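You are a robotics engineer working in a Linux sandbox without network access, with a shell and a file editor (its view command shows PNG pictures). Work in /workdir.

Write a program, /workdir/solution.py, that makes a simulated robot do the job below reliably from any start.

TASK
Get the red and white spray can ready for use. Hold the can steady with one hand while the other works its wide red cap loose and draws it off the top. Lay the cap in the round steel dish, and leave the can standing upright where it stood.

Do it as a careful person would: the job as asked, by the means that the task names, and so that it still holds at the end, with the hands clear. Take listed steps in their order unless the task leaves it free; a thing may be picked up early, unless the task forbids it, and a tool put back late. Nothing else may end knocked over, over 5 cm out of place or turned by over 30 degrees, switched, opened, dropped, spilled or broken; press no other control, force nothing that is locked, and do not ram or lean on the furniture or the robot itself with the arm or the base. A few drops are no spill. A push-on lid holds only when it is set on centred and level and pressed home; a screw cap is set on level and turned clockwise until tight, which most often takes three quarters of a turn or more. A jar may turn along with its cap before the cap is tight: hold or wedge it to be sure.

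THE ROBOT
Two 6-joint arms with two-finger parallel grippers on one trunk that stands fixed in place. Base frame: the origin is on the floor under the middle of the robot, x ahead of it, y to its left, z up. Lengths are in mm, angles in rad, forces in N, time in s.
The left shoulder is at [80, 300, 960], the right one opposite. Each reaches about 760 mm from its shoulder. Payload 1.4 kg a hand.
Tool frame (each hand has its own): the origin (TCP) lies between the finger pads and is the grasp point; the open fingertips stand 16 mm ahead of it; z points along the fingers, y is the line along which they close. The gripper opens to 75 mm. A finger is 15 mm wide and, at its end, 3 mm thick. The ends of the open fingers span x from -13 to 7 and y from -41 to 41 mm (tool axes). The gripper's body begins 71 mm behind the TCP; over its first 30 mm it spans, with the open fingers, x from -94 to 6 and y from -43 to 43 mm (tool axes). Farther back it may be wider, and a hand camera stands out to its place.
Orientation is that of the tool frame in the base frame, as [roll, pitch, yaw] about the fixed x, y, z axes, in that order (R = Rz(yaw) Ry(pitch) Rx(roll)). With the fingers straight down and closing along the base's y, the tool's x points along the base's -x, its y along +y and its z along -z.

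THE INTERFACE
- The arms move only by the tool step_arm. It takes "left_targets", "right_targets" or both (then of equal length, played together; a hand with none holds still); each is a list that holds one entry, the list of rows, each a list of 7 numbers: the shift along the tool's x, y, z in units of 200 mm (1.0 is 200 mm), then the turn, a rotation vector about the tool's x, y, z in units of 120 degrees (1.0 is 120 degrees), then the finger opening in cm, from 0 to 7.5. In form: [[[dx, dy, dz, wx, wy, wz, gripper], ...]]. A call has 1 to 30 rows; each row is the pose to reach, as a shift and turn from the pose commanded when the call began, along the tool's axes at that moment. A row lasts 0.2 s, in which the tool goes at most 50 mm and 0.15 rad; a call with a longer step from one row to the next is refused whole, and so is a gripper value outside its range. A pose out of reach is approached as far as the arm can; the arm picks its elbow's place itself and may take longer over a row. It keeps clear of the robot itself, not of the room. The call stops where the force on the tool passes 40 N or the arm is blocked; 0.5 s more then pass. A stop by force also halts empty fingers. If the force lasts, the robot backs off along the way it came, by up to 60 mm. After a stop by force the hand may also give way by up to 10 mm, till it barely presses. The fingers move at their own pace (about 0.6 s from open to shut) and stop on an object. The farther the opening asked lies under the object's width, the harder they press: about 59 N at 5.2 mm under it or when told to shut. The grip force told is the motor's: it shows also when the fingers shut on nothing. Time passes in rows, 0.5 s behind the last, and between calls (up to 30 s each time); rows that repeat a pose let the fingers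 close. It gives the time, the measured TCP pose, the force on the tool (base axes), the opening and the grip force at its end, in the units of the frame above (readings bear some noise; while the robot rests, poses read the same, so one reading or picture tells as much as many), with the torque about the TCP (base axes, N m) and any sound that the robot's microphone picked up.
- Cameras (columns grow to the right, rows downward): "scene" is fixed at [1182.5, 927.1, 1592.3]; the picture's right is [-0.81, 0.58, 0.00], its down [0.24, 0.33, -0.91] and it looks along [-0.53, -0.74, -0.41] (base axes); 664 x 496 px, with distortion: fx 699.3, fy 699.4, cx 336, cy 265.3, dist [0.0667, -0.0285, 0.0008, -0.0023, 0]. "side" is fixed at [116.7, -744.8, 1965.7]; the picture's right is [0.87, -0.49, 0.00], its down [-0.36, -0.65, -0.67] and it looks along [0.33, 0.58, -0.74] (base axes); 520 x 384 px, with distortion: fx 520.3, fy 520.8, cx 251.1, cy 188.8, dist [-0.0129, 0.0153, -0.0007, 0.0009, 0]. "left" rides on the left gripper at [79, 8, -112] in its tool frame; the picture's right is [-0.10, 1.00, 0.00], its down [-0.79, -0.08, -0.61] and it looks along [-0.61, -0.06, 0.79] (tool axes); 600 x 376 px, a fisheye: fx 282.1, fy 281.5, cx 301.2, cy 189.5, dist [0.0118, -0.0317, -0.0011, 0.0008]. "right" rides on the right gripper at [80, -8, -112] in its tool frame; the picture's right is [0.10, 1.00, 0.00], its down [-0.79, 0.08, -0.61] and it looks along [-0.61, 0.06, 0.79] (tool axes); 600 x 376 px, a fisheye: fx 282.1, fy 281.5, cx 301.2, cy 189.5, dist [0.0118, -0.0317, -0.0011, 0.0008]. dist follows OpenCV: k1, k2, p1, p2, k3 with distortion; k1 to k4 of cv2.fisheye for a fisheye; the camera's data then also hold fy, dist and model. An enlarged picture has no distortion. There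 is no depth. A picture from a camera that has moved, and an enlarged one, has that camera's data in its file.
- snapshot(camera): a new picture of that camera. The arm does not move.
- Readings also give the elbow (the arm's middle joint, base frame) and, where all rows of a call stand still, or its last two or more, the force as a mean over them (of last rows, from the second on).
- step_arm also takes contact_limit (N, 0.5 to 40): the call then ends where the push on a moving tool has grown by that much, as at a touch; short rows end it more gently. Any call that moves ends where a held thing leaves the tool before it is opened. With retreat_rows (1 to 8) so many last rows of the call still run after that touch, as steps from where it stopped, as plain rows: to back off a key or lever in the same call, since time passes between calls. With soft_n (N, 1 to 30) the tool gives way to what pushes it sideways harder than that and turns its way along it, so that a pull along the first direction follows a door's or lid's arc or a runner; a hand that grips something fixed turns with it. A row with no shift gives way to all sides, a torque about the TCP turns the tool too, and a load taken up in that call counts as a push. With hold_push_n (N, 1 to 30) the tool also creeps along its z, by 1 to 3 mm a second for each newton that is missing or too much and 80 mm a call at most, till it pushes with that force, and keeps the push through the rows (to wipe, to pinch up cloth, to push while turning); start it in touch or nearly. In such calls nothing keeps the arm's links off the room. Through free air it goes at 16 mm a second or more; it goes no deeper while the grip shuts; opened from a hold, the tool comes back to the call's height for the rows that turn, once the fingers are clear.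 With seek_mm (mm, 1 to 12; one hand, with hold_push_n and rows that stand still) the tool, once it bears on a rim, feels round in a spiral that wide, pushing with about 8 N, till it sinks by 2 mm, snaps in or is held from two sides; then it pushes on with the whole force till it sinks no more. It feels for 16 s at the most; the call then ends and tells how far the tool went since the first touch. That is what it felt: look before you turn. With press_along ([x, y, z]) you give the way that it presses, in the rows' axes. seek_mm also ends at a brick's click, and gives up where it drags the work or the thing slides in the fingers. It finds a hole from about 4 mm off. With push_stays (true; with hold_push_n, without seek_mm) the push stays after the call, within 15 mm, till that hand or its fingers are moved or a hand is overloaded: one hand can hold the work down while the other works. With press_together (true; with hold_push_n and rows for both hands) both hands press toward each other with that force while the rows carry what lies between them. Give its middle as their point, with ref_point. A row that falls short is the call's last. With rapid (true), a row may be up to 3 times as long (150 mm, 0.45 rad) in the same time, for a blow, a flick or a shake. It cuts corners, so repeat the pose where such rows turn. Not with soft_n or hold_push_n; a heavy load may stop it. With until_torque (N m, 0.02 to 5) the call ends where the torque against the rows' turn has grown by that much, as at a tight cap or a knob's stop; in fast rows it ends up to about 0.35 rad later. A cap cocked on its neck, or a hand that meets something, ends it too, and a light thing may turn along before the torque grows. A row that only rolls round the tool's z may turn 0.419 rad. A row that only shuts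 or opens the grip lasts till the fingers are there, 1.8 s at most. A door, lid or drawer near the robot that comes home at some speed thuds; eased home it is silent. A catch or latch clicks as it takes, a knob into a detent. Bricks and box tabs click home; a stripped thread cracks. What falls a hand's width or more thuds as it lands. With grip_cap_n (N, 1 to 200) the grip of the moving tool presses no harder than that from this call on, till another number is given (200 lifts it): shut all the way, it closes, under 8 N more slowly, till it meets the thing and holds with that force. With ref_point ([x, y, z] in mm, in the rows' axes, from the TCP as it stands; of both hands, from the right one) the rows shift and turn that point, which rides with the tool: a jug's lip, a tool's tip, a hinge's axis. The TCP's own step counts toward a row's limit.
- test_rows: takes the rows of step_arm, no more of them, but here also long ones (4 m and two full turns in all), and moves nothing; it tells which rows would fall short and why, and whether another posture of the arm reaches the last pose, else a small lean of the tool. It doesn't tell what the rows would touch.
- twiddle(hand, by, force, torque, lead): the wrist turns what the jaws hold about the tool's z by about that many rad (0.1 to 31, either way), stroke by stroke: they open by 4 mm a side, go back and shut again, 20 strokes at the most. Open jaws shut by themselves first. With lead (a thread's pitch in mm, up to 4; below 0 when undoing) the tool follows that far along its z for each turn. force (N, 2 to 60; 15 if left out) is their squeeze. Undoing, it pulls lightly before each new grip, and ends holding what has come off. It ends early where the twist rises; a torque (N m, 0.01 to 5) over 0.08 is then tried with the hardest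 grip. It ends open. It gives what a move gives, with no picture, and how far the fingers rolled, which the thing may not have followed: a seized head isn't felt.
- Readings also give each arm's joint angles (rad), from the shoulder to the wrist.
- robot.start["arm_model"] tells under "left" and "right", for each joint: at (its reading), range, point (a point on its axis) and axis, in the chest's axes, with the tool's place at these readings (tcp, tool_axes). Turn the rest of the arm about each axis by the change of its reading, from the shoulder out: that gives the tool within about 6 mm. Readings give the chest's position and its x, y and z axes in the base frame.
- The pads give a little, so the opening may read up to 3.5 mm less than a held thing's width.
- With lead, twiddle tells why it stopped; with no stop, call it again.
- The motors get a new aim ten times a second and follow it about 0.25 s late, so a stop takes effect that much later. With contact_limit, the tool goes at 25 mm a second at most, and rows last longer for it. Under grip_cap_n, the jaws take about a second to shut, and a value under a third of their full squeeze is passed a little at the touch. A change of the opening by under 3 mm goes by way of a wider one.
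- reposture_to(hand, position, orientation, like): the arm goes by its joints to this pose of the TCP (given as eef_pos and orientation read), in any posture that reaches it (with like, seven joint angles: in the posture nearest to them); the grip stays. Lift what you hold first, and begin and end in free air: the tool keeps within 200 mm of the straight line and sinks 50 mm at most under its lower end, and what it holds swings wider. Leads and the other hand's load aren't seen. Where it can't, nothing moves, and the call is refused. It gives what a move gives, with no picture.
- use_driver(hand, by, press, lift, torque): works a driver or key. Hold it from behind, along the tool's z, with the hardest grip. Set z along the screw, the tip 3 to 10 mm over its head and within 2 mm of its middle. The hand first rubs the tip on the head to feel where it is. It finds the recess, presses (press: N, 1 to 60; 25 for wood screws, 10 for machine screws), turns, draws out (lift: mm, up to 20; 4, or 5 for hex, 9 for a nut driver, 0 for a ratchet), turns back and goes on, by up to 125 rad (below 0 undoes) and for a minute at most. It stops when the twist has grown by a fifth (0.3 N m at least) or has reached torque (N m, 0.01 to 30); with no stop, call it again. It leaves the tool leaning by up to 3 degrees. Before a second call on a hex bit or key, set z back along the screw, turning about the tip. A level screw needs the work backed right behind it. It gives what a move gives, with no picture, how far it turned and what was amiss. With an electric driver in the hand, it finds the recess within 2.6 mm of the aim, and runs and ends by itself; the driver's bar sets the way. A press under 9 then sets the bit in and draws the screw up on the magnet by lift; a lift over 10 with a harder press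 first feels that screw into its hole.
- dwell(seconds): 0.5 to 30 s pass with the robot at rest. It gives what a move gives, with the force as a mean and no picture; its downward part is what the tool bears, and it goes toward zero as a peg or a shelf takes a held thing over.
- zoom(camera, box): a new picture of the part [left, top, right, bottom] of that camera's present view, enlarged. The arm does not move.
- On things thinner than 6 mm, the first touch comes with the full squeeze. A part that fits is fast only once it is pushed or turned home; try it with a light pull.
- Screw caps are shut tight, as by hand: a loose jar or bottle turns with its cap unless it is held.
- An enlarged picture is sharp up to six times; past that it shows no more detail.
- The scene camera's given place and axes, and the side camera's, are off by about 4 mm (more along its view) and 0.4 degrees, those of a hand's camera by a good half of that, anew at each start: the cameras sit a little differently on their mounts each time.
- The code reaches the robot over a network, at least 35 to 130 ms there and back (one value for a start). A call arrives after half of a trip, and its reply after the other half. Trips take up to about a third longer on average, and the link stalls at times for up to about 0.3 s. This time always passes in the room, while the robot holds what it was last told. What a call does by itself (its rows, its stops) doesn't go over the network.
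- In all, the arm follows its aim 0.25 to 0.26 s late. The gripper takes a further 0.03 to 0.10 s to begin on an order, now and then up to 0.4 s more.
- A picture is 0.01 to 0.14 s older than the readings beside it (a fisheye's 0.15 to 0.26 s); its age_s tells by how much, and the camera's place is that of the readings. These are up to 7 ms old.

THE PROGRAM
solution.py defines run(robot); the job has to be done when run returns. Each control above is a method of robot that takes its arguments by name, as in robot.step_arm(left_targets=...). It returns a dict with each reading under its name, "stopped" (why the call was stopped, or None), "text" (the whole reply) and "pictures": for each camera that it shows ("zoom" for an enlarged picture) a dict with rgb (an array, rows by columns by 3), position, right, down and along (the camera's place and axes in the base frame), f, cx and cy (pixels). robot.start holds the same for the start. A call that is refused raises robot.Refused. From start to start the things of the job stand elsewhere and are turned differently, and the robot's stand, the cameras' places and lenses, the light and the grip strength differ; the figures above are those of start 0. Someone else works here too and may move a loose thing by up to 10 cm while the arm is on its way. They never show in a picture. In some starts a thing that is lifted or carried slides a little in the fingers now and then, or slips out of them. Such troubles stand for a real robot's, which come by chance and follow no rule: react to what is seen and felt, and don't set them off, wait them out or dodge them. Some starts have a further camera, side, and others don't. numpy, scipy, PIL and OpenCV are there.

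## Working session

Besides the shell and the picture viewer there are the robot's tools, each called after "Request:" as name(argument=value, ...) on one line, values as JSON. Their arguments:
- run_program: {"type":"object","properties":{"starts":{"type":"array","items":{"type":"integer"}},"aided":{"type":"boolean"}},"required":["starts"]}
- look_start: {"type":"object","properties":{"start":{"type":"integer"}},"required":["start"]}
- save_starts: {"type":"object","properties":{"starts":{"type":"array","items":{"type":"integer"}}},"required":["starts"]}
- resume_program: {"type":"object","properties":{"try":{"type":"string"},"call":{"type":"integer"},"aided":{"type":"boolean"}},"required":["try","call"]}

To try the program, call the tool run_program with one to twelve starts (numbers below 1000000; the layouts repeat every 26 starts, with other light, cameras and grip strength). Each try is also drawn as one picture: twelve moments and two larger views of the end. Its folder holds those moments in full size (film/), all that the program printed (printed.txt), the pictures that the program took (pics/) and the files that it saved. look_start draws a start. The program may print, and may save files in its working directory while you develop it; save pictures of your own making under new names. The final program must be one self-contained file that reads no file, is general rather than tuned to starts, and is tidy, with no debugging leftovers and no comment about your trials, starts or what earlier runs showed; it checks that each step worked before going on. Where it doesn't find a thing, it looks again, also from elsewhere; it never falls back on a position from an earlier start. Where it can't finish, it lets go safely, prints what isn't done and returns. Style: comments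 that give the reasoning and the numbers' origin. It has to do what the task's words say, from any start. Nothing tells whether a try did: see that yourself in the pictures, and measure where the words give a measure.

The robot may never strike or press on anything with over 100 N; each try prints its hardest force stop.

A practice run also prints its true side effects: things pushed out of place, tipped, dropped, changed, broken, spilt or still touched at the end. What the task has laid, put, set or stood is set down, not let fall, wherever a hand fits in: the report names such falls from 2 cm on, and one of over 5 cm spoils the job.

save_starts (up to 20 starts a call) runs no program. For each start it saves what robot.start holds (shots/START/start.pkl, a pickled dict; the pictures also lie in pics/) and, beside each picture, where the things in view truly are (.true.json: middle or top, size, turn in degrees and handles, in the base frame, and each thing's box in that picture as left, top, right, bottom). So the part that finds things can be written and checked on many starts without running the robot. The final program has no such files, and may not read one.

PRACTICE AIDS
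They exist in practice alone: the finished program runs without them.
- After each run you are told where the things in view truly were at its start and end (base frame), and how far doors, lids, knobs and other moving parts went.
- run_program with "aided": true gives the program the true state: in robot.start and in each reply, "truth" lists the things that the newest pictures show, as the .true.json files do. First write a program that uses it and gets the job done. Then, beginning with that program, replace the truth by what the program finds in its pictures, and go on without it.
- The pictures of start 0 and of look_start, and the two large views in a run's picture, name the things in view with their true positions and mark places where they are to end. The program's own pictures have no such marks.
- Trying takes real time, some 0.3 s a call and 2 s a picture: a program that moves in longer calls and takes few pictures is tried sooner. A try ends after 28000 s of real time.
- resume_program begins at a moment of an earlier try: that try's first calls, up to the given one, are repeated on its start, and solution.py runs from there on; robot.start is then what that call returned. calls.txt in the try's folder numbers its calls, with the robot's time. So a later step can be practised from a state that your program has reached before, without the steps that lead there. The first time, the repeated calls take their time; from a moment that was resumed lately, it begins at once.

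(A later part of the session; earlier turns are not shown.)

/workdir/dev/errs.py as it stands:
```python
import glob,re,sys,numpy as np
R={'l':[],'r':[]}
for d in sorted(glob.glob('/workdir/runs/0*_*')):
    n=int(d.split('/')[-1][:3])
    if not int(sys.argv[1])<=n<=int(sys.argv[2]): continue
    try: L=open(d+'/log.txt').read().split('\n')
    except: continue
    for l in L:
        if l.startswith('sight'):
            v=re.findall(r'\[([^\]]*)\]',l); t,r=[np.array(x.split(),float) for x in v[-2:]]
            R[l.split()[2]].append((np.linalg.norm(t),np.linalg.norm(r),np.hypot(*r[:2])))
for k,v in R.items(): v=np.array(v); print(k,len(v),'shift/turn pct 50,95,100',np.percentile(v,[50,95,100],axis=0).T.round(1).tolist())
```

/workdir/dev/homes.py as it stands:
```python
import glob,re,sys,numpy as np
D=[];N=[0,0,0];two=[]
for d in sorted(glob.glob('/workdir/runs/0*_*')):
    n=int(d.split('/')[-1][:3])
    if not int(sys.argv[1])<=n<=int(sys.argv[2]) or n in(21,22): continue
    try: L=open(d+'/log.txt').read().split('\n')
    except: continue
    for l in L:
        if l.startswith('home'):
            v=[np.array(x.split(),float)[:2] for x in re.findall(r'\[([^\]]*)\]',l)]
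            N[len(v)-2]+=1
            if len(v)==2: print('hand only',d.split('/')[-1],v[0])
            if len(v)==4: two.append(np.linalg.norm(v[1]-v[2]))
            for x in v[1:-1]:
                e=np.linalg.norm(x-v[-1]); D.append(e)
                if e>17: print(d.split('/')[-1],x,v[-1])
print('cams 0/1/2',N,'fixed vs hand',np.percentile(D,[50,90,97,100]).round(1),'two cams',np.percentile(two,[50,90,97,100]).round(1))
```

Request:
run_program(starts=[109,104,110,42,105,113,114,115,116,118], aided=true)

```text
start 109: the program ran to its end; ended at 136 s after 116 calls; force stops 0; side effects: none; picture: runs/024_start109/film.png
truly, at the start (base frame, mm): penetrating oil can middle [565.0, -143.0, 1021.0], turned 155.0 degrees; parts dish top [627.0, 146.0, 954.0], turned 103.0 degrees; steel parts dish middle [627.0, 146.0, 961.0], turned 103.0 degrees; lid middle [565.0, -143.0, 1093.0], turned 155.0 degrees
truly, at the end (base frame, mm): penetrating oil can middle [567.0, -141.0, 1021.0], turned 154.0 degrees; parts dish top [627.0, 146.0, 954.0], turned 103.0 degrees; lid middle [627.0, 147.0, 977.0], turned -156.0 degrees; steel parts dish middle [627.0, 146.0, 961.0], turned 103.0 degrees
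truly, parts that move: shaft handwheel turns from 0 (shut) to 360 (open) degrees: -0 at the start, -0 to -0 on the way, -0 at the end; hex cover bolt turns from 0 (shut) to 180 (open) degrees: 0 at the start, 0 to 0 on the way, 0 at the end; slotted cover screw turns from 0 (shut) to 360 (open) degrees: 0 at the start, 0 to 0 on the way, 0 at the end; gearbox cover slides from -1 (shut) to 1 (open) mm: 0 at the start, 0 to 0 on the way, 0 at the end; socket cap screw turns from 0 (shut) to 360 (open) degrees: 0 at the start, 0 to 0 on the way, 0 at the end

start 104: the program ran to its end; ended at 156 s after 127 calls; force stops 0; side effects: none; picture: runs/024_start104/film.png
truly, at the start (base frame, mm): penetrating oil can middle [635.0, -134.0, 1021.0], turned 167.0 degrees; parts dish top [675.0, 209.0, 954.0], turned 128.0 degrees; steel parts dish middle [675.0, 209.0, 961.0], turned 128.0 degrees; lid middle [635.0, -134.0, 1093.0], turned 167.0 degrees
truly, at the end (base frame, mm): penetrating oil can middle [635.0, -126.0, 1021.0], turned 165.0 degrees; parts dish top [675.0, 209.0, 954.0], turned 128.0 degrees; lid middle [673.0, 215.0, 977.0], turned -141.0 degrees; steel parts dish middle [675.0, 209.0, 961.0], turned 128.0 degrees
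truly, parts that move: shaft handwheel turns from 0 (shut) to 360 (open) degrees: -0 at the start, -0 to -0 on the way, -0 at the end; hex cover bolt turns from 0 (shut) to 180 (open) degrees: 0 at the start, 0 to 0 on the way, 0 at the end

start 110: the program ran to its end; ended at 161 s after 136 calls; force stops 0; side effects: none; picture: runs/024_start110/film.png
truly, at the start (base frame, mm): penetrating oil can middle [524.0, -246.0, 1021.0], turned -56.0 degrees; parts dish top [570.0, 34.0, 954.0], turned -138.0 degrees; lid middle [524.0, -246.0, 1093.0], turned -56.0 degrees; steel parts dish middle [570.0, 34.0, 961.0], turned -138.0 degrees
truly, at the end (base frame, mm): penetrating oil can middle [522.0, -239.0, 1021.0], turned -57.0 degrees; parts dish top [570.0, 34.0, 954.0], turned -138.0 degrees; lid middle [565.0, 43.0, 977.0], turned -6.0 degrees; steel parts dish middle [570.0, 34.0, 961.0], turned -138.0 degrees
truly, parts that move: hex cover bolt turns from 0 (shut) to 180 (open) degrees: 0 at the start, 0 to 0 on the way, 0 at the end; shaft handwheel turns from 0 (shut) to 360 (open) degrees: -0 at the start, -0 to -0 on the way, -0 at the end; socket cap screw turns from 0 (shut) to 360 (open) degrees: 0 at the start, 0 to 0 on the way, 0 at the end; gearbox cover slides from -1 (shut) to 1 (open) mm: 0 at the start, 0 to 0 on the way, 0 at the end; filler pipe turns from 0 (shut) to 180 (open) degrees: 0 at the start, 0 to 0 on the way, 0 at the end

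start 42: the program ran to its end; ended at 102 s after 84 calls; force stops 0; side effects: none; picture: runs/024_start42/film.png
truly, at the start (base frame, mm): penetrating oil can middle [624.0, -28.0, 1021.0], turned 90.0 degrees; parts dish top [631.0, 122.0, 954.0], turned -106.0 degrees; steel parts dish middle [631.0, 122.0, 961.0], turned -106.0 degrees; lid middle [624.0, -28.0, 1093.0], turned 90.0 degrees
truly, at the end (base frame, mm): penetrating oil can middle [614.0, -33.0, 1021.0], turned 88.0 degrees; parts dish top [631.0, 122.0, 954.0], turned -106.0 degrees; lid middle [628.0, 119.0, 977.0], turned 132.0 degrees; steel parts dish middle [631.0, 122.0, 961.0], turned -106.0 degrees; orange flat screwdriver middle [830.0, -202.0, 953.0], turned -86.0 degrees
truly, parts that move: shaft handwheel turns from 0 (shut) to 360 (open) degrees: -0 at the start, -0 to -0 on the way, -0 at the end; hex cover bolt turns from 0 (shut) to 180 (open) degrees: 0 at the start, 0 to 0 on the way, 0 at the end
Trouble: a move was stopped (stopped in row 3 (right hand): the arm was blocked; the commanded pose is now the measured one).

start 105: the program ran to its end; ended at 161 s after 129 calls; force stops 0; side effects: none; picture: runs/024_start105/film.png
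truly, at the start (base frame, mm): penetrating oil can middle [684.0, -67.0, 1021.0], turned 47.0 degrees; parts dish top [645.0, 185.0, 954.0], turned -130.0 degrees; steel parts dish middle [645.0, 185.0, 961.0], turned -130.0 degrees; lid middle [684.0, -67.0, 1093.0], turned 47.0 degrees; orange flat screwdriver middle [830.0, -252.0, 953.0], turned -86.0 degrees
truly, at the end (base frame, mm): penetrating oil can middle [692.0, -63.0, 1021.0], turned 43.0 degrees; parts dish top [645.0, 185.0, 954.0], turned -130.0 degrees; lid middle [654.0, 184.0, 977.0], turned 93.0 degrees; steel parts dish middle [645.0, 185.0, 961.0], turned -130.0 degrees; orange flat screwdriver middle [830.0, -252.0, 953.0], turned -86.0 degrees; broad plastic scraper middle [826.0, -52.0, 942.0], turned -87.0 degrees
truly, parts that move: shaft handwheel turns from 0 (shut) to 360 (open) degrees: -0 at the start, -0 to -0 on the way, -0 at the end; hex cover bolt turns from 0 (shut) to 180 (open) degrees: 0 at the start, 0 to 0 on the way, 0 at the end

start 113: the program ran to its end; ended at 316 s after 262 calls; force stops 0; side effects: none; picture: runs/024_start113/film.png
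truly, at the start (base frame, mm): penetrating oil can middle [620.0, -186.0, 1021.0], turned 123.0 degrees; parts dish top [687.0, 134.0, 954.0], turned -117.0 degrees; lid middle [620.0, -186.0, 1093.0], turned 123.0 degrees; steel parts dish middle [687.0, 134.0, 961.0], turned -117.0 degrees
truly, at the end (base frame, mm): penetrating oil can middle [622.0, -185.0, 1021.0], turned 112.0 degrees; parts dish top [687.0, 134.0, 954.0], turned -117.0 degrees; lid middle [697.0, 130.0, 977.0], turned 172.0 degrees; steel parts dish middle [687.0, 134.0, 961.0], turned -117.0 degrees
truly, parts that move: shaft handwheel turns from 0 (shut) to 360 (open) degrees: -0 at the start, -0 to -0 on the way, -0 at the end; hex cover bolt turns from 0 (shut) to 180 (open) degrees: 0 at the start, 0 to 0 on the way, 0 at the end
Trouble: a move was stopped (stopped in row 4 (left hand): the arm was blocked; the commanded pose is now the measured one).
Trouble: a move was stopped (stopped in row 4 (left hand): the arm was blocked; the commanded pose is now the measured one).
Trouble: a move was stopped (stopped in row 4 (left hand): the arm was blocked; the commanded pose is now the measured one).

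start 114: the program ran to its end; ended at 183 s after 156 calls; force stops 0; side effects: none; picture: runs/024_start114/film.png
truly, at the start (base frame, mm): penetrating oil can middle [663.0, -79.0, 1021.0], turned -169.0 degrees; parts dish top [635.0, 119.0, 954.0], turned 169.0 degrees; steel parts dish middle [635.0, 119.0, 961.0], turned 169.0 degrees; lid middle [663.0, -79.0, 1093.0], turned -169.0 degrees; black combination spanner middle [826.0, -334.0, 942.0], turned -84.0 degrees
truly, at the end (base frame, mm): penetrating oil can middle [662.0, -74.0, 1021.0], turned -170.0 degrees; parts dish top [635.0, 119.0, 954.0], turned 169.0 degrees; lid middle [628.0, 127.0, 977.0], turned -124.0 degrees; steel parts dish middle [635.0, 119.0, 961.0], turned 169.0 degrees; orange flat screwdriver middle [830.0, -102.0, 953.0], turned -86.0 degrees
truly, parts that move: hex cover bolt turns from 0 (shut) to 180 (open) degrees: 0 at the start, 0 to 0 on the way, 0 at the end; shaft handwheel turns from 0 (shut) to 360 (open) degrees: -0 at the start, -0 to -0 on the way, -0 at the end; socket cap screw turns from 0 (shut) to 360 (open) degrees: 0 at the start, 0 to 0 on the way, 0 at the end; gearbox cover slides from -1 (shut) to 1 (open) mm: 0 at the start, 0 to 0 on the way, 0 at the end; slotted cover screw turns from 0 (shut) to 360 (open) degrees: 0 at the start, 0 to 0 on the way, 0 at the end; filler pipe turns from 0 (shut) to 180 (open) degrees: 0 at the start, 0 to 0 on the way, 0 at the end
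The can slipped in the fingers.

start 115: the program ran to its end; ended at 158 s after 131 calls; force stops 0; side effects: none; picture: runs/024_start115/film.png
truly, at the start (base frame, mm): penetrating oil can middle [658.0, -119.0, 1021.0], turned 174.0 degrees; parts dish top [617.0, 156.0, 954.0], turned 127.0 degrees; steel parts dish middle [617.0, 156.0, 961.0], turned 127.0 degrees; lid middle [658.0, -119.0, 1093.0], turned 174.0 degrees; orange flat screwdriver middle [830.0, -252.0, 953.0], turned -86.0 degrees
truly, at the end (base frame, mm): penetrating oil can middle [664.0, -116.0, 1021.0], turned 172.0 degrees; parts dish top [617.0, 156.0, 954.0], turned 127.0 degrees; lid middle [617.0, 154.0, 977.0], turned -137.0 degrees; steel parts dish middle [617.0, 156.0, 961.0], turned 127.0 degrees; orange flat screwdriver middle [830.0, -252.0, 953.0], turned -86.0 degrees; broad plastic scraper middle [826.0, -52.0, 942.0], turned -87.0 degrees
truly, parts that move: shaft handwheel turns from 0 (shut) to 360 (open) degrees: -0 at the start, -0 to -0 on the way, -0 at the end; hex cover bolt turns from 0 (shut) to 180 (open) degrees: 0 at the start, 0 to 0 on the way, 0 at the end

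start 116: the program ran to its end; ended at 146 s after 117 calls; force stops 0; side effects: none; picture: runs/024_start116/film.png
truly, at the start (base frame, mm): penetrating oil can middle [550.0, -197.0, 1021.0], turned -25.0 degrees; parts dish top [562.0, -16.0, 954.0], turned -35.0 degrees; lid middle [550.0, -197.0, 1093.0], turned -25.0 degrees; steel parts dish middle [562.0, -16.0, 961.0], turned -35.0 degrees
truly, at the end (base frame, mm): penetrating oil can middle [553.0, -195.0, 1021.0], turned -28.0 degrees; parts dish top [562.0, -16.0, 954.0], turned -35.0 degrees; lid middle [564.0, -14.0, 977.0], turned 13.0 degrees; steel parts dish middle [562.0, -16.0, 961.0], turned -35.0 degrees
truly, parts that move: hex cover bolt turns from 0 (shut) to 180 (open) degrees: 0 at the start, 0 to 0 on the way, 0 at the end; shaft handwheel turns from 0 (shut) to 360 (open) degrees: -0 at the start, -0 to -0 on the way, -0 at the end; slotted cover screw turns from 0 (shut) to 360 (open) degrees: 0 at the start, 0 to 0 on the way, 0 at the end; gearbox cover slides from -1 (shut) to 1 (open) mm: 0 at the start, 0 to 0 on the way, 0 at the end

start 118: the program ran to its end; ended at 146 s after 122 calls; force stops 0; side effects: none; picture: runs/024_start118/film.png
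truly, at the start (base frame, mm): penetrating oil can middle [597.0, -222.0, 1021.0], turned -125.0 degrees; parts dish top [595.0, -56.0, 954.0], turned 64.0 degrees; lid middle [597.0, -222.0, 1093.0], turned -125.0 degrees; steel parts dish middle [595.0, -56.0, 961.0], turned 64.0 degrees
truly, at the end (base frame, mm): penetrating oil can middle [601.0, -217.0, 1021.0], turned -127.0 degrees; parts dish top [595.0, -56.0, 954.0], turned 64.0 degrees; lid middle [599.0, -54.0, 977.0], turned -89.0 degrees; steel parts dish middle [595.0, -56.0, 961.0], turned 64.0 degrees; orange flat screwdriver middle [780.0, -252.0, 953.0], turned -86.0 degrees
truly, parts that move: hex cover bolt turns from 0 (shut) to 180 (open) degrees: 0 at the start, 0 to 0 on the way, 0 at the end; shaft handwheel turns from 0 (shut) to 360 (open) degrees: -0 at the start, -0 to -0 on the way, -0 at the end; gearbox cover slides from -1 (shut) to 1 (open) mm: 0 at the start, 0 to 0 on the way, 0 at the end; slotted cover screw turns from 0 (shut) to 360 (open) degrees: 0 at the start, 0 to 0 on the way, 0 at the end; socket cap screw turns from 0 (shut) to 360 (open) degrees: 0 at the start, 0 to 0 on the way, 0 at the end; filler pipe turns from 0 (shut) to 180 (open) degrees: 0 at the start, 0 to 0 on the way, 0 at the end
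```

```bash
cd /workdir; python3 dev/sum.py 024 | cut -c1-170; python3 dev/homes.py 24 24; python3 dev/errs.py 24 24; grep -h '^home' runs/024_*/log.txt | sed -E 's/ -?0\. *\]/]/g' | cut -c1-100
```

```text
start42 | tilt0 q0.85 pull 3.60 | carries 1 | home 12 | Ldish 0.52 | in 0.99 | !! stopped in row 3 (right hand): the arm was blocked; the commanded pose is now the measur
start104 | tilt0 q0.73 pull 2.40 | carries 2 | home 147,7 | Ldish 0.54 | in 0.99
start105 | tilt2 q0.76 pull 7.20 | carries 2 | home 96,9 | Ldish 0.57 | in 1.00
start109 | tilt1 q0.75 pull 6.00 | carries 2 | home 32,4 | Ldish 0.52 | in 0.99
start110 | tilt2 q0.73 pull 3.60 | carries 2 | home 132,7 | Ldish 0.59 | in 1.00
start113 | tilt1 q0.68 pull 2.40 | carries 2 | home 191,2 | Ldish 0.58 | in 1.00 | !! stopped in row 4 (left hand): the arm was blocked; the commanded pose is now the mea
start114 | tilt2 q0.80 pull 7.20 | carries 3 | home 72,5 | Ldish 0.61 | in 1.00
start115 | tilt2 q0.71 pull 6.00 | carries 2 | home 105,7 | Ldish 0.57 | in 1.00
start116 | tilt1 q0.76 pull 3.60 | carries 2 | home 44,3 | Ldish 0.57 | in 0.99
start118 | tilt0 q0.82 pull 6.00 | carries 2 | home 91,1 | Ldish 0.56 | in 1.00
024_start104 [  1.44 147.33] [-23.24 138.77]
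024_start104 [4.0000e-02 1.4714e+02] [-23.24 138.77]
024_start104 [0.17 7.85] [-23.58  -0.92]
024_start104 [-0.99  6.84] [-23.58  -0.92]
024_start113 [  3.88 193.71] [ -2.65 177.2 ]
cams 0/1/2 [0, 2, 17] fixed vs hand [10.2 20.8 25.3 26.1] two cams [ 1.5  6.4 11.  14.7]
l 26 shift/turn pct 50,95,100 [[14.9, 32.6, 33.0], [3.8, 6.3, 6.9], [2.3, 4.9, 5.0]]
r 142 shift/turn pct 50,95,100 [[10.4, 26.1, 30.0], [3.4, 6.9, 7.4], [3.3, 5.7, 6.8]]
home [0.74 147.23] ([1.44 147.33] [0.04 147.14]) [-23.24 138.77] 23.81
home [-0.41 7.35] ([0.17 7.85] [-0.99 6.84]) [-23.58 -0.92] 0.00
home [-95.09 13.79] ([-95.09 13.79]) [-104.84 11.22] 10.00
home [7.73 4.48] ([7.73 4.48]) [6.56 3.72] 0.00
home [-23.49 21.76] ([-23.18 22.17] [-23.79 21.35]) [-33.25 12.69] 12.79
home [4.01 0.54] ([3.12 1.75] [4.91 -0.68]) [-7.53 -7.13] 0.00
home [25.39 129.43] ([26.01 130.83] [24.77 128.04]) [15.62 131.46] 23.22
home [-2.03 6.79] ([-1.54 7.45] [-2.53 6.13]) [-8.08 4.51] 0.00
home [1.86 191.47] ([3.88 193.71] [-0.15 189.23]) [-2.65 177.2] 28.27
home [1.62 0.09] ([2.74 1.18] [0.5 -1.01]) [-6.91 -7.21] 0.00
home [-67.23 25.57] ([-66.65 26.71] [-67.8 24.42]) [-76.58 23.93] 9.57
home [-0.5 5.02] ([-0.24 5.15] [-0.75 4.89]) [-10.32 6.39] 0.00
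home [-63.41 83.96] ([-63.98 84.15] [-62.84 83.78]) [-70.49 80.51] 13.72
home [6.01 2.68] ([5.93 2.32] [6.1 3.04]) [-1.87 0.41] 0.00
home [-9.73 42.9] ([-9.15 43.39] [-10.31 42.41]) [-19.96 40.64] 18.43
home [3. 1.22] ([3.65 1.55] [2.36 0.89]) [-8.06 0.1] 0.00
home [-74.95 52.34] ([-74.68 55.79] [-75.22 48.9]) [-82.74 46.92] 21.80
home [-0.27 -0.97] ([4.32 4.8] [-4.86 -6.74]) [-4.64 -0.77] -0.00
home [-10.19 -5.36] ([-10.1 -4.97] [-10.28 -5.75]) [-15.36 -11.67] 0.00
```

```bash
cd /workdir; ls; ls runs | tail -20; wc -l src/*.py; cat src/a_head.py src/b_vision.py
```

```text
dev
pics
runs
shots
solution.py
src
src_v1
src_v2
start0
survey.py
survey2.py
023_start102
023_start103
023_start104
023_start105
023_start106
023_start107
023_start108
023_start109
023_start110
023_start112
024_start104
024_start105
024_start109
024_start110
024_start113
024_start114
024_start115
024_start116
024_start118
024_start42
   83 src/a_head.py
  335 src/b_vision.py
  175 src/c_arms.py
  604 src/d_job.py
   31 src/dbg.py
   19 src/drop.py
   11 src/lib.py
   10 src/t_bare.py
   14 src/t_bare0.py
   12 src/t_dish.py
   15 src/t_horn.py
    6 src/t_mid.py
   16 src/t_over.py
   13 src/t_plan.py
   13 src/x_dip.py
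  247 src/x_head.py
   13 src/x_over.py
   16 src/x_pull.py
 1633 total
"""Draw the cap off the spray can, lay it in the steel dish, leave the can where it stood.

The right hand holds the can and the left hand takes the cap. The arms cannot reach down on
the can from above, so both come in nearly level. The fingers are tall plates, and the two
hands clear each other only when the right one grips near the can's foot. Its camera then hangs
lower than the bench top, which is possible only near the front edge. A can that stands farther
in, or beyond the left hand's reach, is therefore set at the edge first and put back afterwards.

Lengths are in mm and angles in rad, in the base frame. A pose is a 4 x 4 matrix.
"""
from itertools import product

import cv2
import numpy as np
from scipy.ndimage import maximum_filter1d
from scipy.spatial.transform import Rotation

DEG = np.pi / 180
UP = np.array([0.0, 0.0, 1.0])

# The workplace, as measured. Heights of things count from the bench top.
BENCH = 940.0
BENCH_THICKNESS = 22.0
CAN_RADIUS = 32.5
CAP_BOTTOM, CAP_TOP = 130.0, 175.0
DISH_RADIUS, DISH_RIM = 74.0, 42.0
DISH_FLOOR_RADIUS, DISH_FLOOR = 62.0, 14.0


class Trouble(Exception):
    """A step did not work."""


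def unit(v):
    return v / np.linalg.norm(v, axis=-1, keepdims=True)


def distance(a, b):
    """Seen from above."""
    return np.hypot(a[0] - b[0], a[1] - b[1])


def heading(v):
    return np.arctan2(v[1], v[0])


def level(azimuth):
    return np.array([np.cos(azimuth), np.sin(azimuth), 0.0])


def make_pose(position, axes):
    pose = np.eye(4)
    pose[:3, :3], pose[:3, 3] = axes, position
    return pose


def shifted(pose, by):
    return make_pose(pose[:3, 3] + by, pose[:3, :3])


def turning(rotvec, about):
    """The motion that turns things about a point."""
    turn = Rotation.from_rotvec(rotvec).as_matrix()
    return make_pose(about - turn @ about, turn)


def apply(pose, point):
    return pose[:3, :3] @ point + pose[:3, 3]


def facing(spot, azimuth, short, height, pitch):
    """A hand that points at a spot on the bench from `short` before it, its jaws side by side."""
    z = level(azimuth) * np.cos(pitch) - UP * np.sin(pitch)
    y = np.cross(UP, level(azimuth))
    position = np.r_[spot[:2], BENCH + height] - short * level(azimuth)
    return make_pose(position, np.column_stack([np.cross(y, z), y, z]))


def grid(middle, half, step):
    """Points that fill a box."""
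    ticks = [m + step * np.arange(-(h // step), h // step + 1) for m, h in zip(middle, half)]
    return np.stack(np.meshgrid(*ticks, indexing="ij"), -1).reshape(-1, 3)


# ---------------------------------------------------------------------------------------------
# Seeing
# ---------------------------------------------------------------------------------------------

class View:
    """A picture, the camera that took it, and maps of the colours that matter."""

    def __init__(self, picture):
        u, _, vt = np.linalg.svd(np.array([picture[k] for k in ("right", "down", "along")], float))
        self.pose = make_pose(picture["position"], (u @ vt).T)
        self.focal = np.array([picture["f"], picture.get("fy", picture["f"])])
        self.centre = np.array([picture["cx"], picture["cy"]]) - 0.5
        self.dist = picture.get("dist")
        self.fisheye = picture.get("model") == "fisheye"

        self.rgb = cv2.GaussianBlur(np.asarray(picture["rgb"], np.float32), (0, 0), 0.7)
        r, g, b = np.moveaxis(self.rgb, -1, 0)
        top, low = self.rgb.max(-1), self.rgb.min(-1)
        # Wood falls evenly from red through green to blue (1 : 0.78 : 0.55); the paint drops at
        # once (1 : 0.26 : 0.26). So r - 2g + b is near zero on wood under any light.
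        self.redness = np.minimum(r - g, r - 2 * g + b)
        self.red = np.clip((self.redness / (r + 15) - 0.2) / 0.3, 0, 1)
        self.pale = (np.clip((0.45 - (top - low) / (top + 1)) / 0.15, 0, 1)
                     * np.clip((top - 50) / 40, 0, 1))
        self.wood = np.clip(((r - b) / (r + 30) - 0.12) / 0.15, 0, 1) * (1 - self.red)

    @property
    def position(self):
        return self.pose[:3, 3]

    def project(self, points):
        """Pixels of points, and which of them lie in the picture."""
        x, y, z = np.moveaxis((points - self.position) @ self.pose[:3, :3], -1, 0)
        radius = np.maximum(np.hypot(x, y), 1e-9)
        angle = np.arctan2(radius, z)
        # The lens formulas hold only within the field of view.
        ahead = angle < (1.05 if self.fisheye else 0.85)
        if self.fisheye:
            gain = angle * np.polyval([*self.dist[::-1], 1], angle ** 2) / radius
            a, b = x * gain, y * gain
        else:
            z = np.where(ahead, z, 1e9)
            a, b = x / z, y / z
            if self.dist is not None:
                k1, k2, p1, p2, k3 = self.dist
                r2 = a * a + b * b
                gain = np.polyval([k3, k2, k1, 1], r2)
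                a, b = (a * gain + 2 * p1 * a * b + p2 * (r2 + 2 * a * a),
                        b * gain + p1 * (r2 + 2 * b * b) + 2 * p2 * a * b)
        pixels = np.stack([a, b], -1) * self.focal + self.centre
        inside = ((pixels >= 0) & (pixels <= np.array(self.rgb.shape[1::-1]) - 1)).all(-1)
        return pixels, ahead & inside

    def sample(self, image, points):
        """What an image shows at a table of points, and which of them are in view."""
        pixels, seen = self.project(points)
        pixels = pixels.astype(np.float32)
        # cv2.remap takes fewer than 32768 rows at a time.
        parts = [cv2.remap(image, pixels[i:i + 30000], None, cv2.INTER_LINEAR,
                           borderMode=cv2.BORDER_REPLICATE) for i in range(0, len(pixels), 30000)]
        return np.concatenate(parts), seen

    def share(self, image, feet, angles, heights, radius, unseen=0.0):
        """Mean of an image over a patch of an upright cylinder, for each foot point.

        The angles, in degrees, count from the side that faces the camera.
        """
        front = unit((self.position - feet) * [1, 1, 0])[:, None]
        angle, height = (m.reshape(1, -1, 1) for m in np.meshgrid(np.radians(angles), heights))
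        around = np.cos(angle) * front + np.sin(angle) * np.cross(UP, front)
        value, seen = self.sample(image, feet[:, None] + radius * around + height * UP)
        return np.where(seen, value, unseen).mean(1)


def can_likeness(view, feet, capped):
    """For each foot point, 0 to 1: a white body, with red just where the can has it.

    The red is that of the cap or, once it is off, of the band round the label's foot.
    """
    heights, beyond = ([135, 152, 169], 184) if capped else ([7, 11], -6)
    red = view.share(view.red, feet, [-55, -25, 0, 25, 55], heights, 33, 0 if capped else 0.5)
    score = np.zeros(len(feet))
    feet = feet[red > 0.2]
    if len(feet):
        body = view.share(view.pale, feet, [-50, -20, 20, 50], [90, 108, 122], 33, unseen=0.3)
        wider = view.share(view.red, feet, [-90, 90], heights, 41)
        longer = view.share(view.red, feet, [-30, 0, 30] + capped * [150, 180, 210], [beyond], 33)
        score[red > 0.2] = red[red > 0.2] * body * (1 - 0.6 * wider) * (1 - 0.3 * longer)
    return score


def can_outline(view, foot, axis, capped):
    """Points on the can's outline, their outward normals and weights, and which bound red."""
    offset = view.position - foot
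    eye_height = offset @ axis
    reach = np.linalg.norm(offset - eye_height * axis)
    front = unit(offset - eye_height * axis)
    across = np.cross(axis, front)
    rows = []

    def sides(radius, heights, weight, red):
        for sign in (-1, 1):
            normal = radius / reach * front + sign * np.sqrt(1 - (radius / reach) ** 2) * across
            rows.extend((foot + radius * normal + h * axis, normal, weight, red) for h in heights)

    def arc(radius, height, middle, count, outward, weight, red):
        for angle in np.radians(middle + np.linspace(-60, 60, count)):
            radial = np.cos(angle) * front + np.sin(angle) * across
            point = foot + radius * radial + height * axis
            normal = unit(np.cross(point - view.position, np.cross(axis, radial)))
            rows.append((point, normal * np.sign(normal @ axis) * outward, weight, red))

    def dome(radius, height, weight):
        sight = offset - height * axis
        near, sight = radius / np.linalg.norm(sight), unit(sight)
        for angle in np.radians([-62, -54, -46, -38, 38, 46, 54, 62]):
            outward = np.cos(angle) * np.cross(sight, across) + np.sin(angle) * across
            normal = near * sight + np.sqrt(1 - near ** 2) * outward
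            rows.append((foot + height * axis + radius * normal, normal, weight, False))

    # The label runs from a red band 3.5 over the bench up to 125.5. Arcs weigh most, as they
    # alone tell the height and the lean.
    sides(CAN_RADIUS, np.linspace(18, 120, 18), 0.4, False)
    sides(CAN_RADIUS, (6, 9, 12), 0.8, True)
    arc(CAN_RADIUS, 3.5, 0, 9, -1, 2.0, True)
    if capped:      # the cap tapers from radius 32.8 to a rounded top of 30.5
        sides(32.6, np.linspace(134, 147, 4), 0.8, True)
        sides(32.2, np.linspace(151, 168, 5), 0.8, True)
        arc(32.8, CAP_BOTTOM, 0, 11, -1, 1.5, True)
        arc(30.5, CAP_TOP, 180 if eye_height > CAP_TOP else 0, 9, 1, 1.2, True)
    else:           # the steel shoulder is part of a ball
        arc(CAN_RADIUS, 125.5, 0, 11, 1, 1.2, False)
        dome(34.0, 115.5, 1.0)
    return [np.array(column) for column in zip(*rows)]


def edge_profiles(view, points, normals, red, reach, pixel):
    """Across each outline point: offsets, edge strength, and how well red ends there."""
    step = max(pixel / 2, 0.25)
    count = int(np.ceil(reach / step)) + 2
    offsets = step * np.arange(-count, count + 1)
    lines = points[:, None] + normals[:, None] * offsets[:, None]
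    colour, seen = view.sample(view.rgb, lines)
    redness, _ = view.sample(view.redness, lines)
    beyond, _ = view.sample(view.red, lines + normals[:, None] * (3 * pixel + 1))
    within, _ = view.sample(view.red, lines - normals[:, None] * (2 * pixel + 2))
    seen, beyond, within = seen[:, 2:-2], beyond[:, 2:-2], within[:, 2:-2]
    # Steps count relative to the brightness: a quarter of it, or 0.15 in redness, is a clear edge.
    bright = colour.max(-1)[:, 2:-2] + 30
    any_step = np.linalg.norm(colour[:, 4:] - colour[:, :-4], axis=-1) / (0.25 * bright)
    red_step = np.maximum(redness[:, :-4] - redness[:, 4:], 0) / (0.15 * bright)
    strength = np.where(red[:, None], red_step * (1 - 0.8 * beyond), any_step) * seen
    return offsets[2:-2], strength, (within - 1.5 * beyond) * seen * red[:, None], seen


def best_change(offsets, strength, region, weights, slopes, prior, spread, pixel):
    """The change of pose that lays the outline on the most edges, by narrowing random search.

    Print on the label and things behind the can give many false edges, among which a plain
    descent would stick.
    """
    random = np.random.default_rng(0)
    step, span = offsets[1] - offsets[0], offsets[-1] / 5
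    peaks = np.tanh(strength) * (strength >= maximum_filter1d(strength, 5, axis=1))
    # Draw changes in a measure in which one unit moves the outline by about 1 mm.
    metric = slopes.T @ slopes / len(slopes) + np.diag((3 / spread) ** 2)
    scale = np.linalg.cholesky(np.linalg.inv(metric)).T
    changes = np.vstack([np.zeros(5), random.normal(size=(6000, 5)) @ scale * span])
    for blur in np.geomspace(max(0.8 * span, pixel), max(0.7 * pixel, 0.4), 6):
        width = int(np.ceil(2 * blur / step))
        table = np.max([np.roll(peaks, k, 1) * np.exp(-0.5 * (k * step / blur) ** 2)
                        for k in range(-width, width + 1)], axis=0)
        table = (table + 0.7 * region) * weights[:, None]
        index = np.rint((changes @ slopes.T - offsets[0]) / step).astype(int)
        score = table[np.arange(len(table)), index.clip(0, len(offsets) - 1)].sum(1)
        score -= 0.5 * (((changes - prior) / spread) ** 2).sum(1)
        best = changes[np.argsort(-score)[:60]]
        jitter = random.normal(size=(2400, 5)) @ scale * blur / 2
        changes = np.vstack([best, np.repeat(best, 40, 0) + jitter])
    return best[0]


def fit_can(view, guess, spread, capped):
    """The can's foot and axis, and the share of its outline that lies on edges.

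    `spread` tells how far x, y, z and the two leans may be from an upright can at `guess`.
    """
    start = state = np.r_[guess, 0.0, 0.0]
    for reach in (30, 16, 8, 4, 3):
        foot, axis = state[:3], unit(np.r_[state[3:], 1])
        points, normals, weights, red = can_outline(view, foot, axis, capped)
        pixel = np.linalg.norm(points - view.position, axis=1).mean() / view.focal[0]
        offsets, strength, region, seen = edge_profiles(view, points, normals, red, reach, pixel)
        arms = points - foot
        slopes = np.c_[normals, normals[:, :2] * arms[:, 2:] - normals[:, 2:] * arms[:, :2]]
        prior = start - state
        change = best_change(offsets, strength, region, weights, slopes, prior, spread, pixel)
        base, state = state, state + change

    # Polish on the nearest edges, placed to a part of a pixel.
    noise = max(0.6 * pixel, 0.4)
    rows = np.arange(len(points))
    peaks = strength * (strength >= maximum_filter1d(strength, 3, axis=1))
    for _ in range(3):
        nearness = np.exp(-0.5 * ((offsets - (slopes @ change)[:, None]) / (3 * noise)) ** 2)
        index = (peaks * nearness).argmax(1).clip(1, len(offsets) - 2)
        a, b, c = (strength[rows, index + k] for k in (-1, 0, 1))
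        part = np.clip(0.5 * (a - c) / np.minimum(a - 2 * b + c, -1e-6), -1, 1)
        found = offsets[index] + part * (offsets[1] - offsets[0])
        miss = (found - slopes @ change) / (1.5 * noise)
        trust = (b > 0.25) * weights * np.tanh(b) / (noise * (1 + miss ** 2)) ** 2
        change = np.linalg.solve(slopes.T @ (slopes * trust[:, None]) + np.diag(spread ** -2.0),
                                 slopes.T @ (trust * found) + prior / spread ** 2)
    on_edge = (b > 0.25) & (abs(found - slopes @ change) < 2 * noise)
    state = base + change
    quality = on_edge.sum() / max(seen[:, len(offsets) // 2].sum(), len(points) / 2)
    return state[:3], unit(np.r_[state[3:], 1]), quality


def find_can(view, near, half, capped):
    """The can's foot and axis within `half` of a place, or None."""
    feet = grid(near, half, 6)
    score = can_likeness(view, feet, capped)
    # The colours tell the distance poorly, so of like scores the nearest to the place comes first.
    score *= 1 - 0.1 * np.linalg.norm(feet - near, axis=1) / max(*half, 1)
    # A fixed camera is true enough to take the can as upright on the bench. A hand's is not.
    spread = np.array([30, 30, 30, 0.08, 0.08] if view.fisheye else [12, 12, 0.01, 1e-4, 1e-4])
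    # A true fit has 0.65 to 1 of its outline on edges; a false one seldom over a half.
    found, best = None, 0.55
    for _ in range(4):
        if score.max() < 0.22 or best > 0.75:
            break
        guess = feet[score.argmax()]
        foot, axis, quality = fit_can(view, guess, spread, capped)
        DBG('can', score.max(), quality, foot, axis, guess)
        if quality > best:
            found, best = (foot, axis), quality
        score[np.linalg.norm(feet - guess, axis=1) < 30] = 0
    return found


def ring_scores(view, lines, xs, ys, height, radius, under_rim):
    """For each centre (x, y), -1 to 1: how well the picture's lines run along a level circle."""
    plane = np.stack(np.meshgrid(xs, ys, [height], indexing="ij"), -1)[:, :, 0]
    direction, seen = view.sample(lines, plane)
    direction = (direction @ [1, 1j]) * seen
    along_x, along_y = np.gradient(view.project(plane)[0] @ [1, 1j])
    step, total, count = xs[1] - xs[0], 0.0, 0.0
    for angle in np.arange(48) * 2 * np.pi / 48:
        cos, sin = np.cos(angle), np.sin(angle)
        tangent = cos * along_y - sin * along_x
        match = -(direction * np.conj(tangent ** 2)).real / np.maximum(abs(tangent) ** 2, 1e-9)
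        to_centre = np.array([[1, 0, -radius * sin / step], [0, 1, -radius * cos / step]])
        # A point inside the dish counts only if the line of sight clears the rim.
        radial = radius * np.array([cos, sin])
        rise = (view.position[:2] - plane[..., :2] - radial) / (view.position[2] - height)
        shown = np.linalg.norm(radial + under_rim * rise, axis=-1) <= DISH_RADIUS + 0.1
        total += shown * cv2.warpAffine(match.astype(np.float32), to_centre, match.shape[::-1])
        count += shown
    return total / np.maximum(count, 1)


def find_dish(view, near, half, lifts=(0,)):
    """The dish's foot and a score, by the circles of its rim and floor.

    Steel takes any colour from white to brown, so only its edges tell. `lifts` are the errors
    of height to allow for.
    """
    shade = np.log(view.rgb + 25)
    gx, gy = (cv2.Sobel(shade, cv2.CV_32F, *order) / 8 for order in ((1, 0), (0, 1)))
    tensor = np.dstack([t.sum(2) for t in (gx * gx - gy * gy, 2 * gx * gy, gx * gx + gy * gy)])
    tensor = cv2.GaussianBlur(tensor, (0, 0), 1.0)
    # The doubled angle of the local gradient; it fades below 6 % a pixel, as in wood grain.
    lines = tensor[..., :2] / (tensor[..., 2:] + 0.06 ** 2)
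    lines[cv2.dilate(view.red, np.ones((9, 9))) > 0.6] = 0     # the cap has a round rim too
    xs, ys = (near[k] + np.arange(-half[k] - DISH_RADIUS, half[k] + DISH_RADIUS, 2.5) for k in (0, 1))
    found = []
    for lift in lifts:
        base = BENCH + lift
        score = (0.7 * ring_scores(view, lines, xs, ys, base + DISH_RIM, DISH_RADIUS, 0)
                 + 0.3 * ring_scores(view, lines, xs, ys, base + DISH_FLOOR, DISH_FLOOR_RADIUS,
                                     DISH_RIM - DISH_FLOOR))
        i, j = np.unravel_index(score.argmax(), score.shape)
        found.append((np.array([xs[i], ys[j], base]), score[i, j]))
    DBG('dish', max(found, key=lambda item: item[1]))
    return max(found, key=lambda item: item[1])


def find_edge(view, foot):
    """How far the bench's front edge lies before a point on it, and its slant; or None.

    The edge is the straight line where wood gives way to the dark below. Seen from the robot's
    side that is the lower edge of the bench top.
    """
    distance = np.arange(20.0, 320.0, 2.0)[:, None, None]
    sideways = np.arange(-220.0, 221.0, 8.0)[None, :, None]
    best, edge = 0.15, None
    for slant in np.arange(-9, 9.1, 1.0) * DEG:
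        inward = level(slant)
        top = foot - distance * inward + sideways * np.cross(UP, inward)
        from_front = ((top - view.position) @ inward > 0)[..., None]
        rim = top - BENCH_THICKNESS * UP * from_front
        across = 3 * (inward + UP * from_front)
        inner, seen_inner = view.sample(view.wood, rim + across)
        outer, seen_outer = view.sample(view.wood, rim - across)
        surface = sum(view.sample(view.wood, top + d * inward)[0] for d in (8, 20, 40)) / 3
        score = ((inner - outer) * surface * seen_inner * seen_outer).mean(1)
        score = np.convolve(score, np.ones(3) / 3, "same")
        if score.max() > best:
            best, edge = score.max(), (distance.flat[score.argmax()], slant)
    DBG('edge', best, edge)
    return edge


def find_cap(view, centres):
    """Among given centres, that of a red thing of the cap's size, whichever way it lies; or None.

    Its outline is always between 23 (half its height) and 40 (half its diagonal) from the centre.
    """
    sight = unit(view.position - centres)[:, None]
    across = unit(np.cross(UP, sight))
    angle = (np.arange(12) * np.pi / 6)[None, :, None]
    ring = np.cos(angle) * across + np.sin(angle) * np.cross(sight, across)
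    inner, middle, rim, outer = (
        np.prod(view.sample(view.red, centres[:, None] + radius * ring), 0).mean(1)
        for radius in (10, 22, 28, 48))
    score = inner * middle * (1 - outer)
    DBG('cap', score.max(), centres[score.argmax()])
    if score.max() < 0.55:      # the cap scores over 0.85, the label's red panel up to 0.4
        return None
    # The score has a flat top; the ring nearest the outline finds the middle of it.
    score *= 1 + rim
    near = np.linalg.norm(centres - centres[score.argmax()], axis=1) < 30
    return centres[near & (score > 0.92 * score.max())].mean(0)
```

```bash
cd /workdir; cat src/c_arms.py
```

```text
# ---------------------------------------------------------------------------------------------
# Moving
# ---------------------------------------------------------------------------------------------

OPEN, SHUT = 7.5, 0.0
# From the arm model: the wrist axes cross at this point of the tool frame, 74 beyond the end
# of the forearm; the shoulder's hinge is 20 off its upright axis; the two long links make 516.
WRIST = np.array([-44.0, 0.0, -166.0])
WRIST_LINK, SHOULDER_OFFSET, ARM_LENGTH = 74.0, 20.0, 516.0
# N m per rad, fitted to how far the hand gives under a known pull: about 8 mm and 1 degree a N.
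JOINT_STIFFNESS = {0: 80.0, 1: 80.0, 3: 80.0, 4: 40.0, 5: 10.0, 6: 10.0}
# Lower corners of the hand camera in the tool frame: the lowest part of a level hand.
CAMERA_CORNERS = np.array([[99.0, 0.0, -120.0], [85.0, 0.0, -102.0]])


class Hand:
    """One arm: where it is read to be, where it truly is, and where it was told to be."""

    def __init__(self, rig, name):
        self.rig, self.name = rig, name
        self.model = rig.robot.start["arm_model"][name]
        self.shoulder = np.array(self.model["point"][0]) * [1, 1, 0] + rig.reading["chest position"]
        self.error = np.eye(4)      # the true tool frame within the read one, learnt by looking
        self.aim = self.read_pose
        self.opening = OPEN
        self.idle_sag = 0.0         # how far it hung under its aim when it last gripped

    @property
    def read_pose(self):
        axes = Rotation.from_euler("xyz", self.rig.reading[self.name + "_orientation"])
        return make_pose(self.rig.reading[self.name + "_eef_pos"], axes.as_matrix())

    @property
    def pose(self):
        return self.read_pose @ self.error

    @property
    def position(self):
        return self.pose[:3, 3]

    @property
    def holds(self):
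        """Can and cap are 66 wide, the cap is 45 high, and the pads give up to 3.5."""
        return self.opening == SHUT and 40 < self.rig.reading[self.name + "_width"] < 71

    @property
    def load(self):
        """What it has come to bear since it gripped, in N. The sag tells this best."""
        return (self.aim[2, 3] - self.read_pose[2, 3] - self.idle_sag) / self.give()[0][2]

    def correct(self, motion):
        """Learn that the hand truly is where `motion` takes the pose believed so far.

        A hand is off its reading by up to 40 and 9 degrees. More than that is a false sight.
        """
        error = np.linalg.inv(self.read_pose) @ motion @ self.pose
        if (np.linalg.norm(error[:3, 3]) > 55
                or Rotation.from_matrix(error[:3, :3]).magnitude() > 11 * DEG):
            self.error = np.eye(4)
            raise Trouble(f"what the {self.name} hand sees does not fit its readings")
        self.error = error

    def slack(self, pose):
        """How much farther the arm could stretch at a pose; below zero it is out of reach."""
        pose = pose @ np.linalg.inv(self.error)
        wrist = apply(pose, WRIST) - self.shoulder
        outward = level(heading(wrist))
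        link = unit(outward * (pose[:3, 2] @ outward) + UP * pose[2, 2])
        return ARM_LENGTH - np.linalg.norm(wrist - WRIST_LINK * link - SHOULDER_OFFSET * outward)

    def give(self):
        """Shift and turn of the aim that add 1 N upward at the TCP and no other load."""
        angles, chain, axes, points = self.rig.reading[self.name + "_joint angles"], np.eye(4), [], []
        for joint in JOINT_STIFFNESS:
            axis, point = (np.array(self.model[key][joint], float) for key in ("axis", "point"))
            axes.append(chain[:3, :3] @ axis)
            points.append(apply(chain, point))
            chain = chain @ turning(axis * (angles[joint] - self.model["at"][joint]), point)
        levers = np.cross(axes, apply(chain, np.array(self.model["tcp"])) - np.array(points))
        turns = levers[:, 2] / 1000 / list(JOINT_STIFFNESS.values())
        return turns @ levers, turns @ np.array(axes)

    def loaded_aim(self, force, aim=None):
        """The aim at which a hand that cannot move bears upward with `force` more."""
        aim = self.aim if aim is None else aim
        shift, turn = self.give()
        return shifted(turning(force * turn, aim[:3, 3]) @ aim, force * shift)

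    def move(self, target, speed=150.0, within=None):
        """Go straight to a true pose; with `within`, correct until the TCP is that near.

        The soft joints rest off their aim, so the aim is moved by what is still missing.
        """
        for attempt in range(5 if within else 1):
            now, wanted = self.read_pose, target @ np.linalg.inv(self.error)
            shift = wanted[:3, 3] - now[:3, 3]
            if attempt:
                miss = np.linalg.norm(shift)
                if miss < within:
                    break
                shift *= min(1, 15 / miss)      # a blocked hand shall not lean on anything
            axes = wanted[:3, :3] @ now[:3, :3].T @ self.aim[:3, :3]
            self.rig.step({self: make_pose(self.aim[:3, 3] + shift, axes)}, speed)
        DBG('move', self, target)
        if within and np.linalg.norm(self.position - target[:3, 3]) > within + 7:
            raise Trouble(f"the {self.name} hand did not get to its place")

    def set_jaws(self, opening):
        self.opening = opening
        self.rig.step({self: self.aim}, rest=3)
        DBG('jaws', self)

    def grip(self):
        self.set_jaws(SHUT)
        self.idle_sag = self.aim[2, 3] - self.read_pose[2, 3]
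        if not self.holds:
            raise Trouble(f"the {self.name} hand's grip missed")

    def back_off(self, by):
        """Draw back level, the way the fingers came."""
        self.move(shifted(self.pose, -by * level(heading(self.pose[:3, 2]))), speed=60)

    def set_down(self, lowest, load):
        """Sink, a newton at a time, until the hand bears only `load` or its TCP is at `lowest`."""
        for _ in range(30):
            if self.load < load or self.position[2] < lowest:
                break
            self.rig.step({self: self.loaded_aim(-1)}, speed=40)
            DBG('down', self, self.load)


class Rig:
    """The robot: its newest readings, its hands and its cameras."""

    def __init__(self, robot):
        self.robot, self.reading = robot, robot.start
        self.left, self.right = Hand(self, "left"), Hand(self, "right")
        self.fixed_cameras = [c for c in ("side", "scene") if c in robot.start["pictures"]]

    def step(self, aims, speed=150.0, rest=1):
        """Take the hands' aims in a straight line to new ones."""
        changes = {}
        for hand, aim in aims.items():
            change = np.linalg.inv(hand.aim) @ aim
            changes[hand] = (change[:3, 3], Rotation.from_matrix(change[:3, :3]).as_rotvec())
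        # A row lasts 0.2 s and may hold 50 mm and 0.15 rad; 0.12 rad leaves room for rounding.
        count = max(max(np.linalg.norm(shift) / (0.2 * speed), np.linalg.norm(turn) / 0.12)
                    for shift, turn in changes.values())
        count = int(np.clip(np.ceil(count), 1, 30 - rest))
        parts = [k / count for k in range(1, count + 1)] + [1.0] * rest
        targets = {hand.name + "_targets":
                   [[[*(part * shift / 200), *(part * turn / (120 * DEG)), hand.opening]
                     for part in parts]] for hand, (shift, turn) in changes.items()}
        try:
            self.reading = self.robot.step_arm(**targets)
        except self.robot.Refused as refusal:
            raise Trouble(f"a move was refused ({refusal})") from refusal
        stopped = self.reading["stopped"]
        for hand, aim in aims.items():
            # Where a move fell short, the robot's next one starts from where the hand got to.
            fell_short = stopped or f"{hand.name} hand out of reach" in self.reading["text"]
            hand.aim = hand.read_pose if fell_short else aim
        if stopped:
            raise Trouble(f"a move was stopped ({stopped})")

    def view(self, hand):
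        """A picture from a hand's camera, placed where the hand is believed to be."""
        view = View(self.robot.snapshot(camera=hand.name)["pictures"][hand.name])
        view.pose = hand.pose @ np.linalg.inv(hand.read_pose) @ view.pose
        return view

    def fixed_view(self, camera):
        return View(self.robot.snapshot(camera=camera)["pictures"][camera])
```

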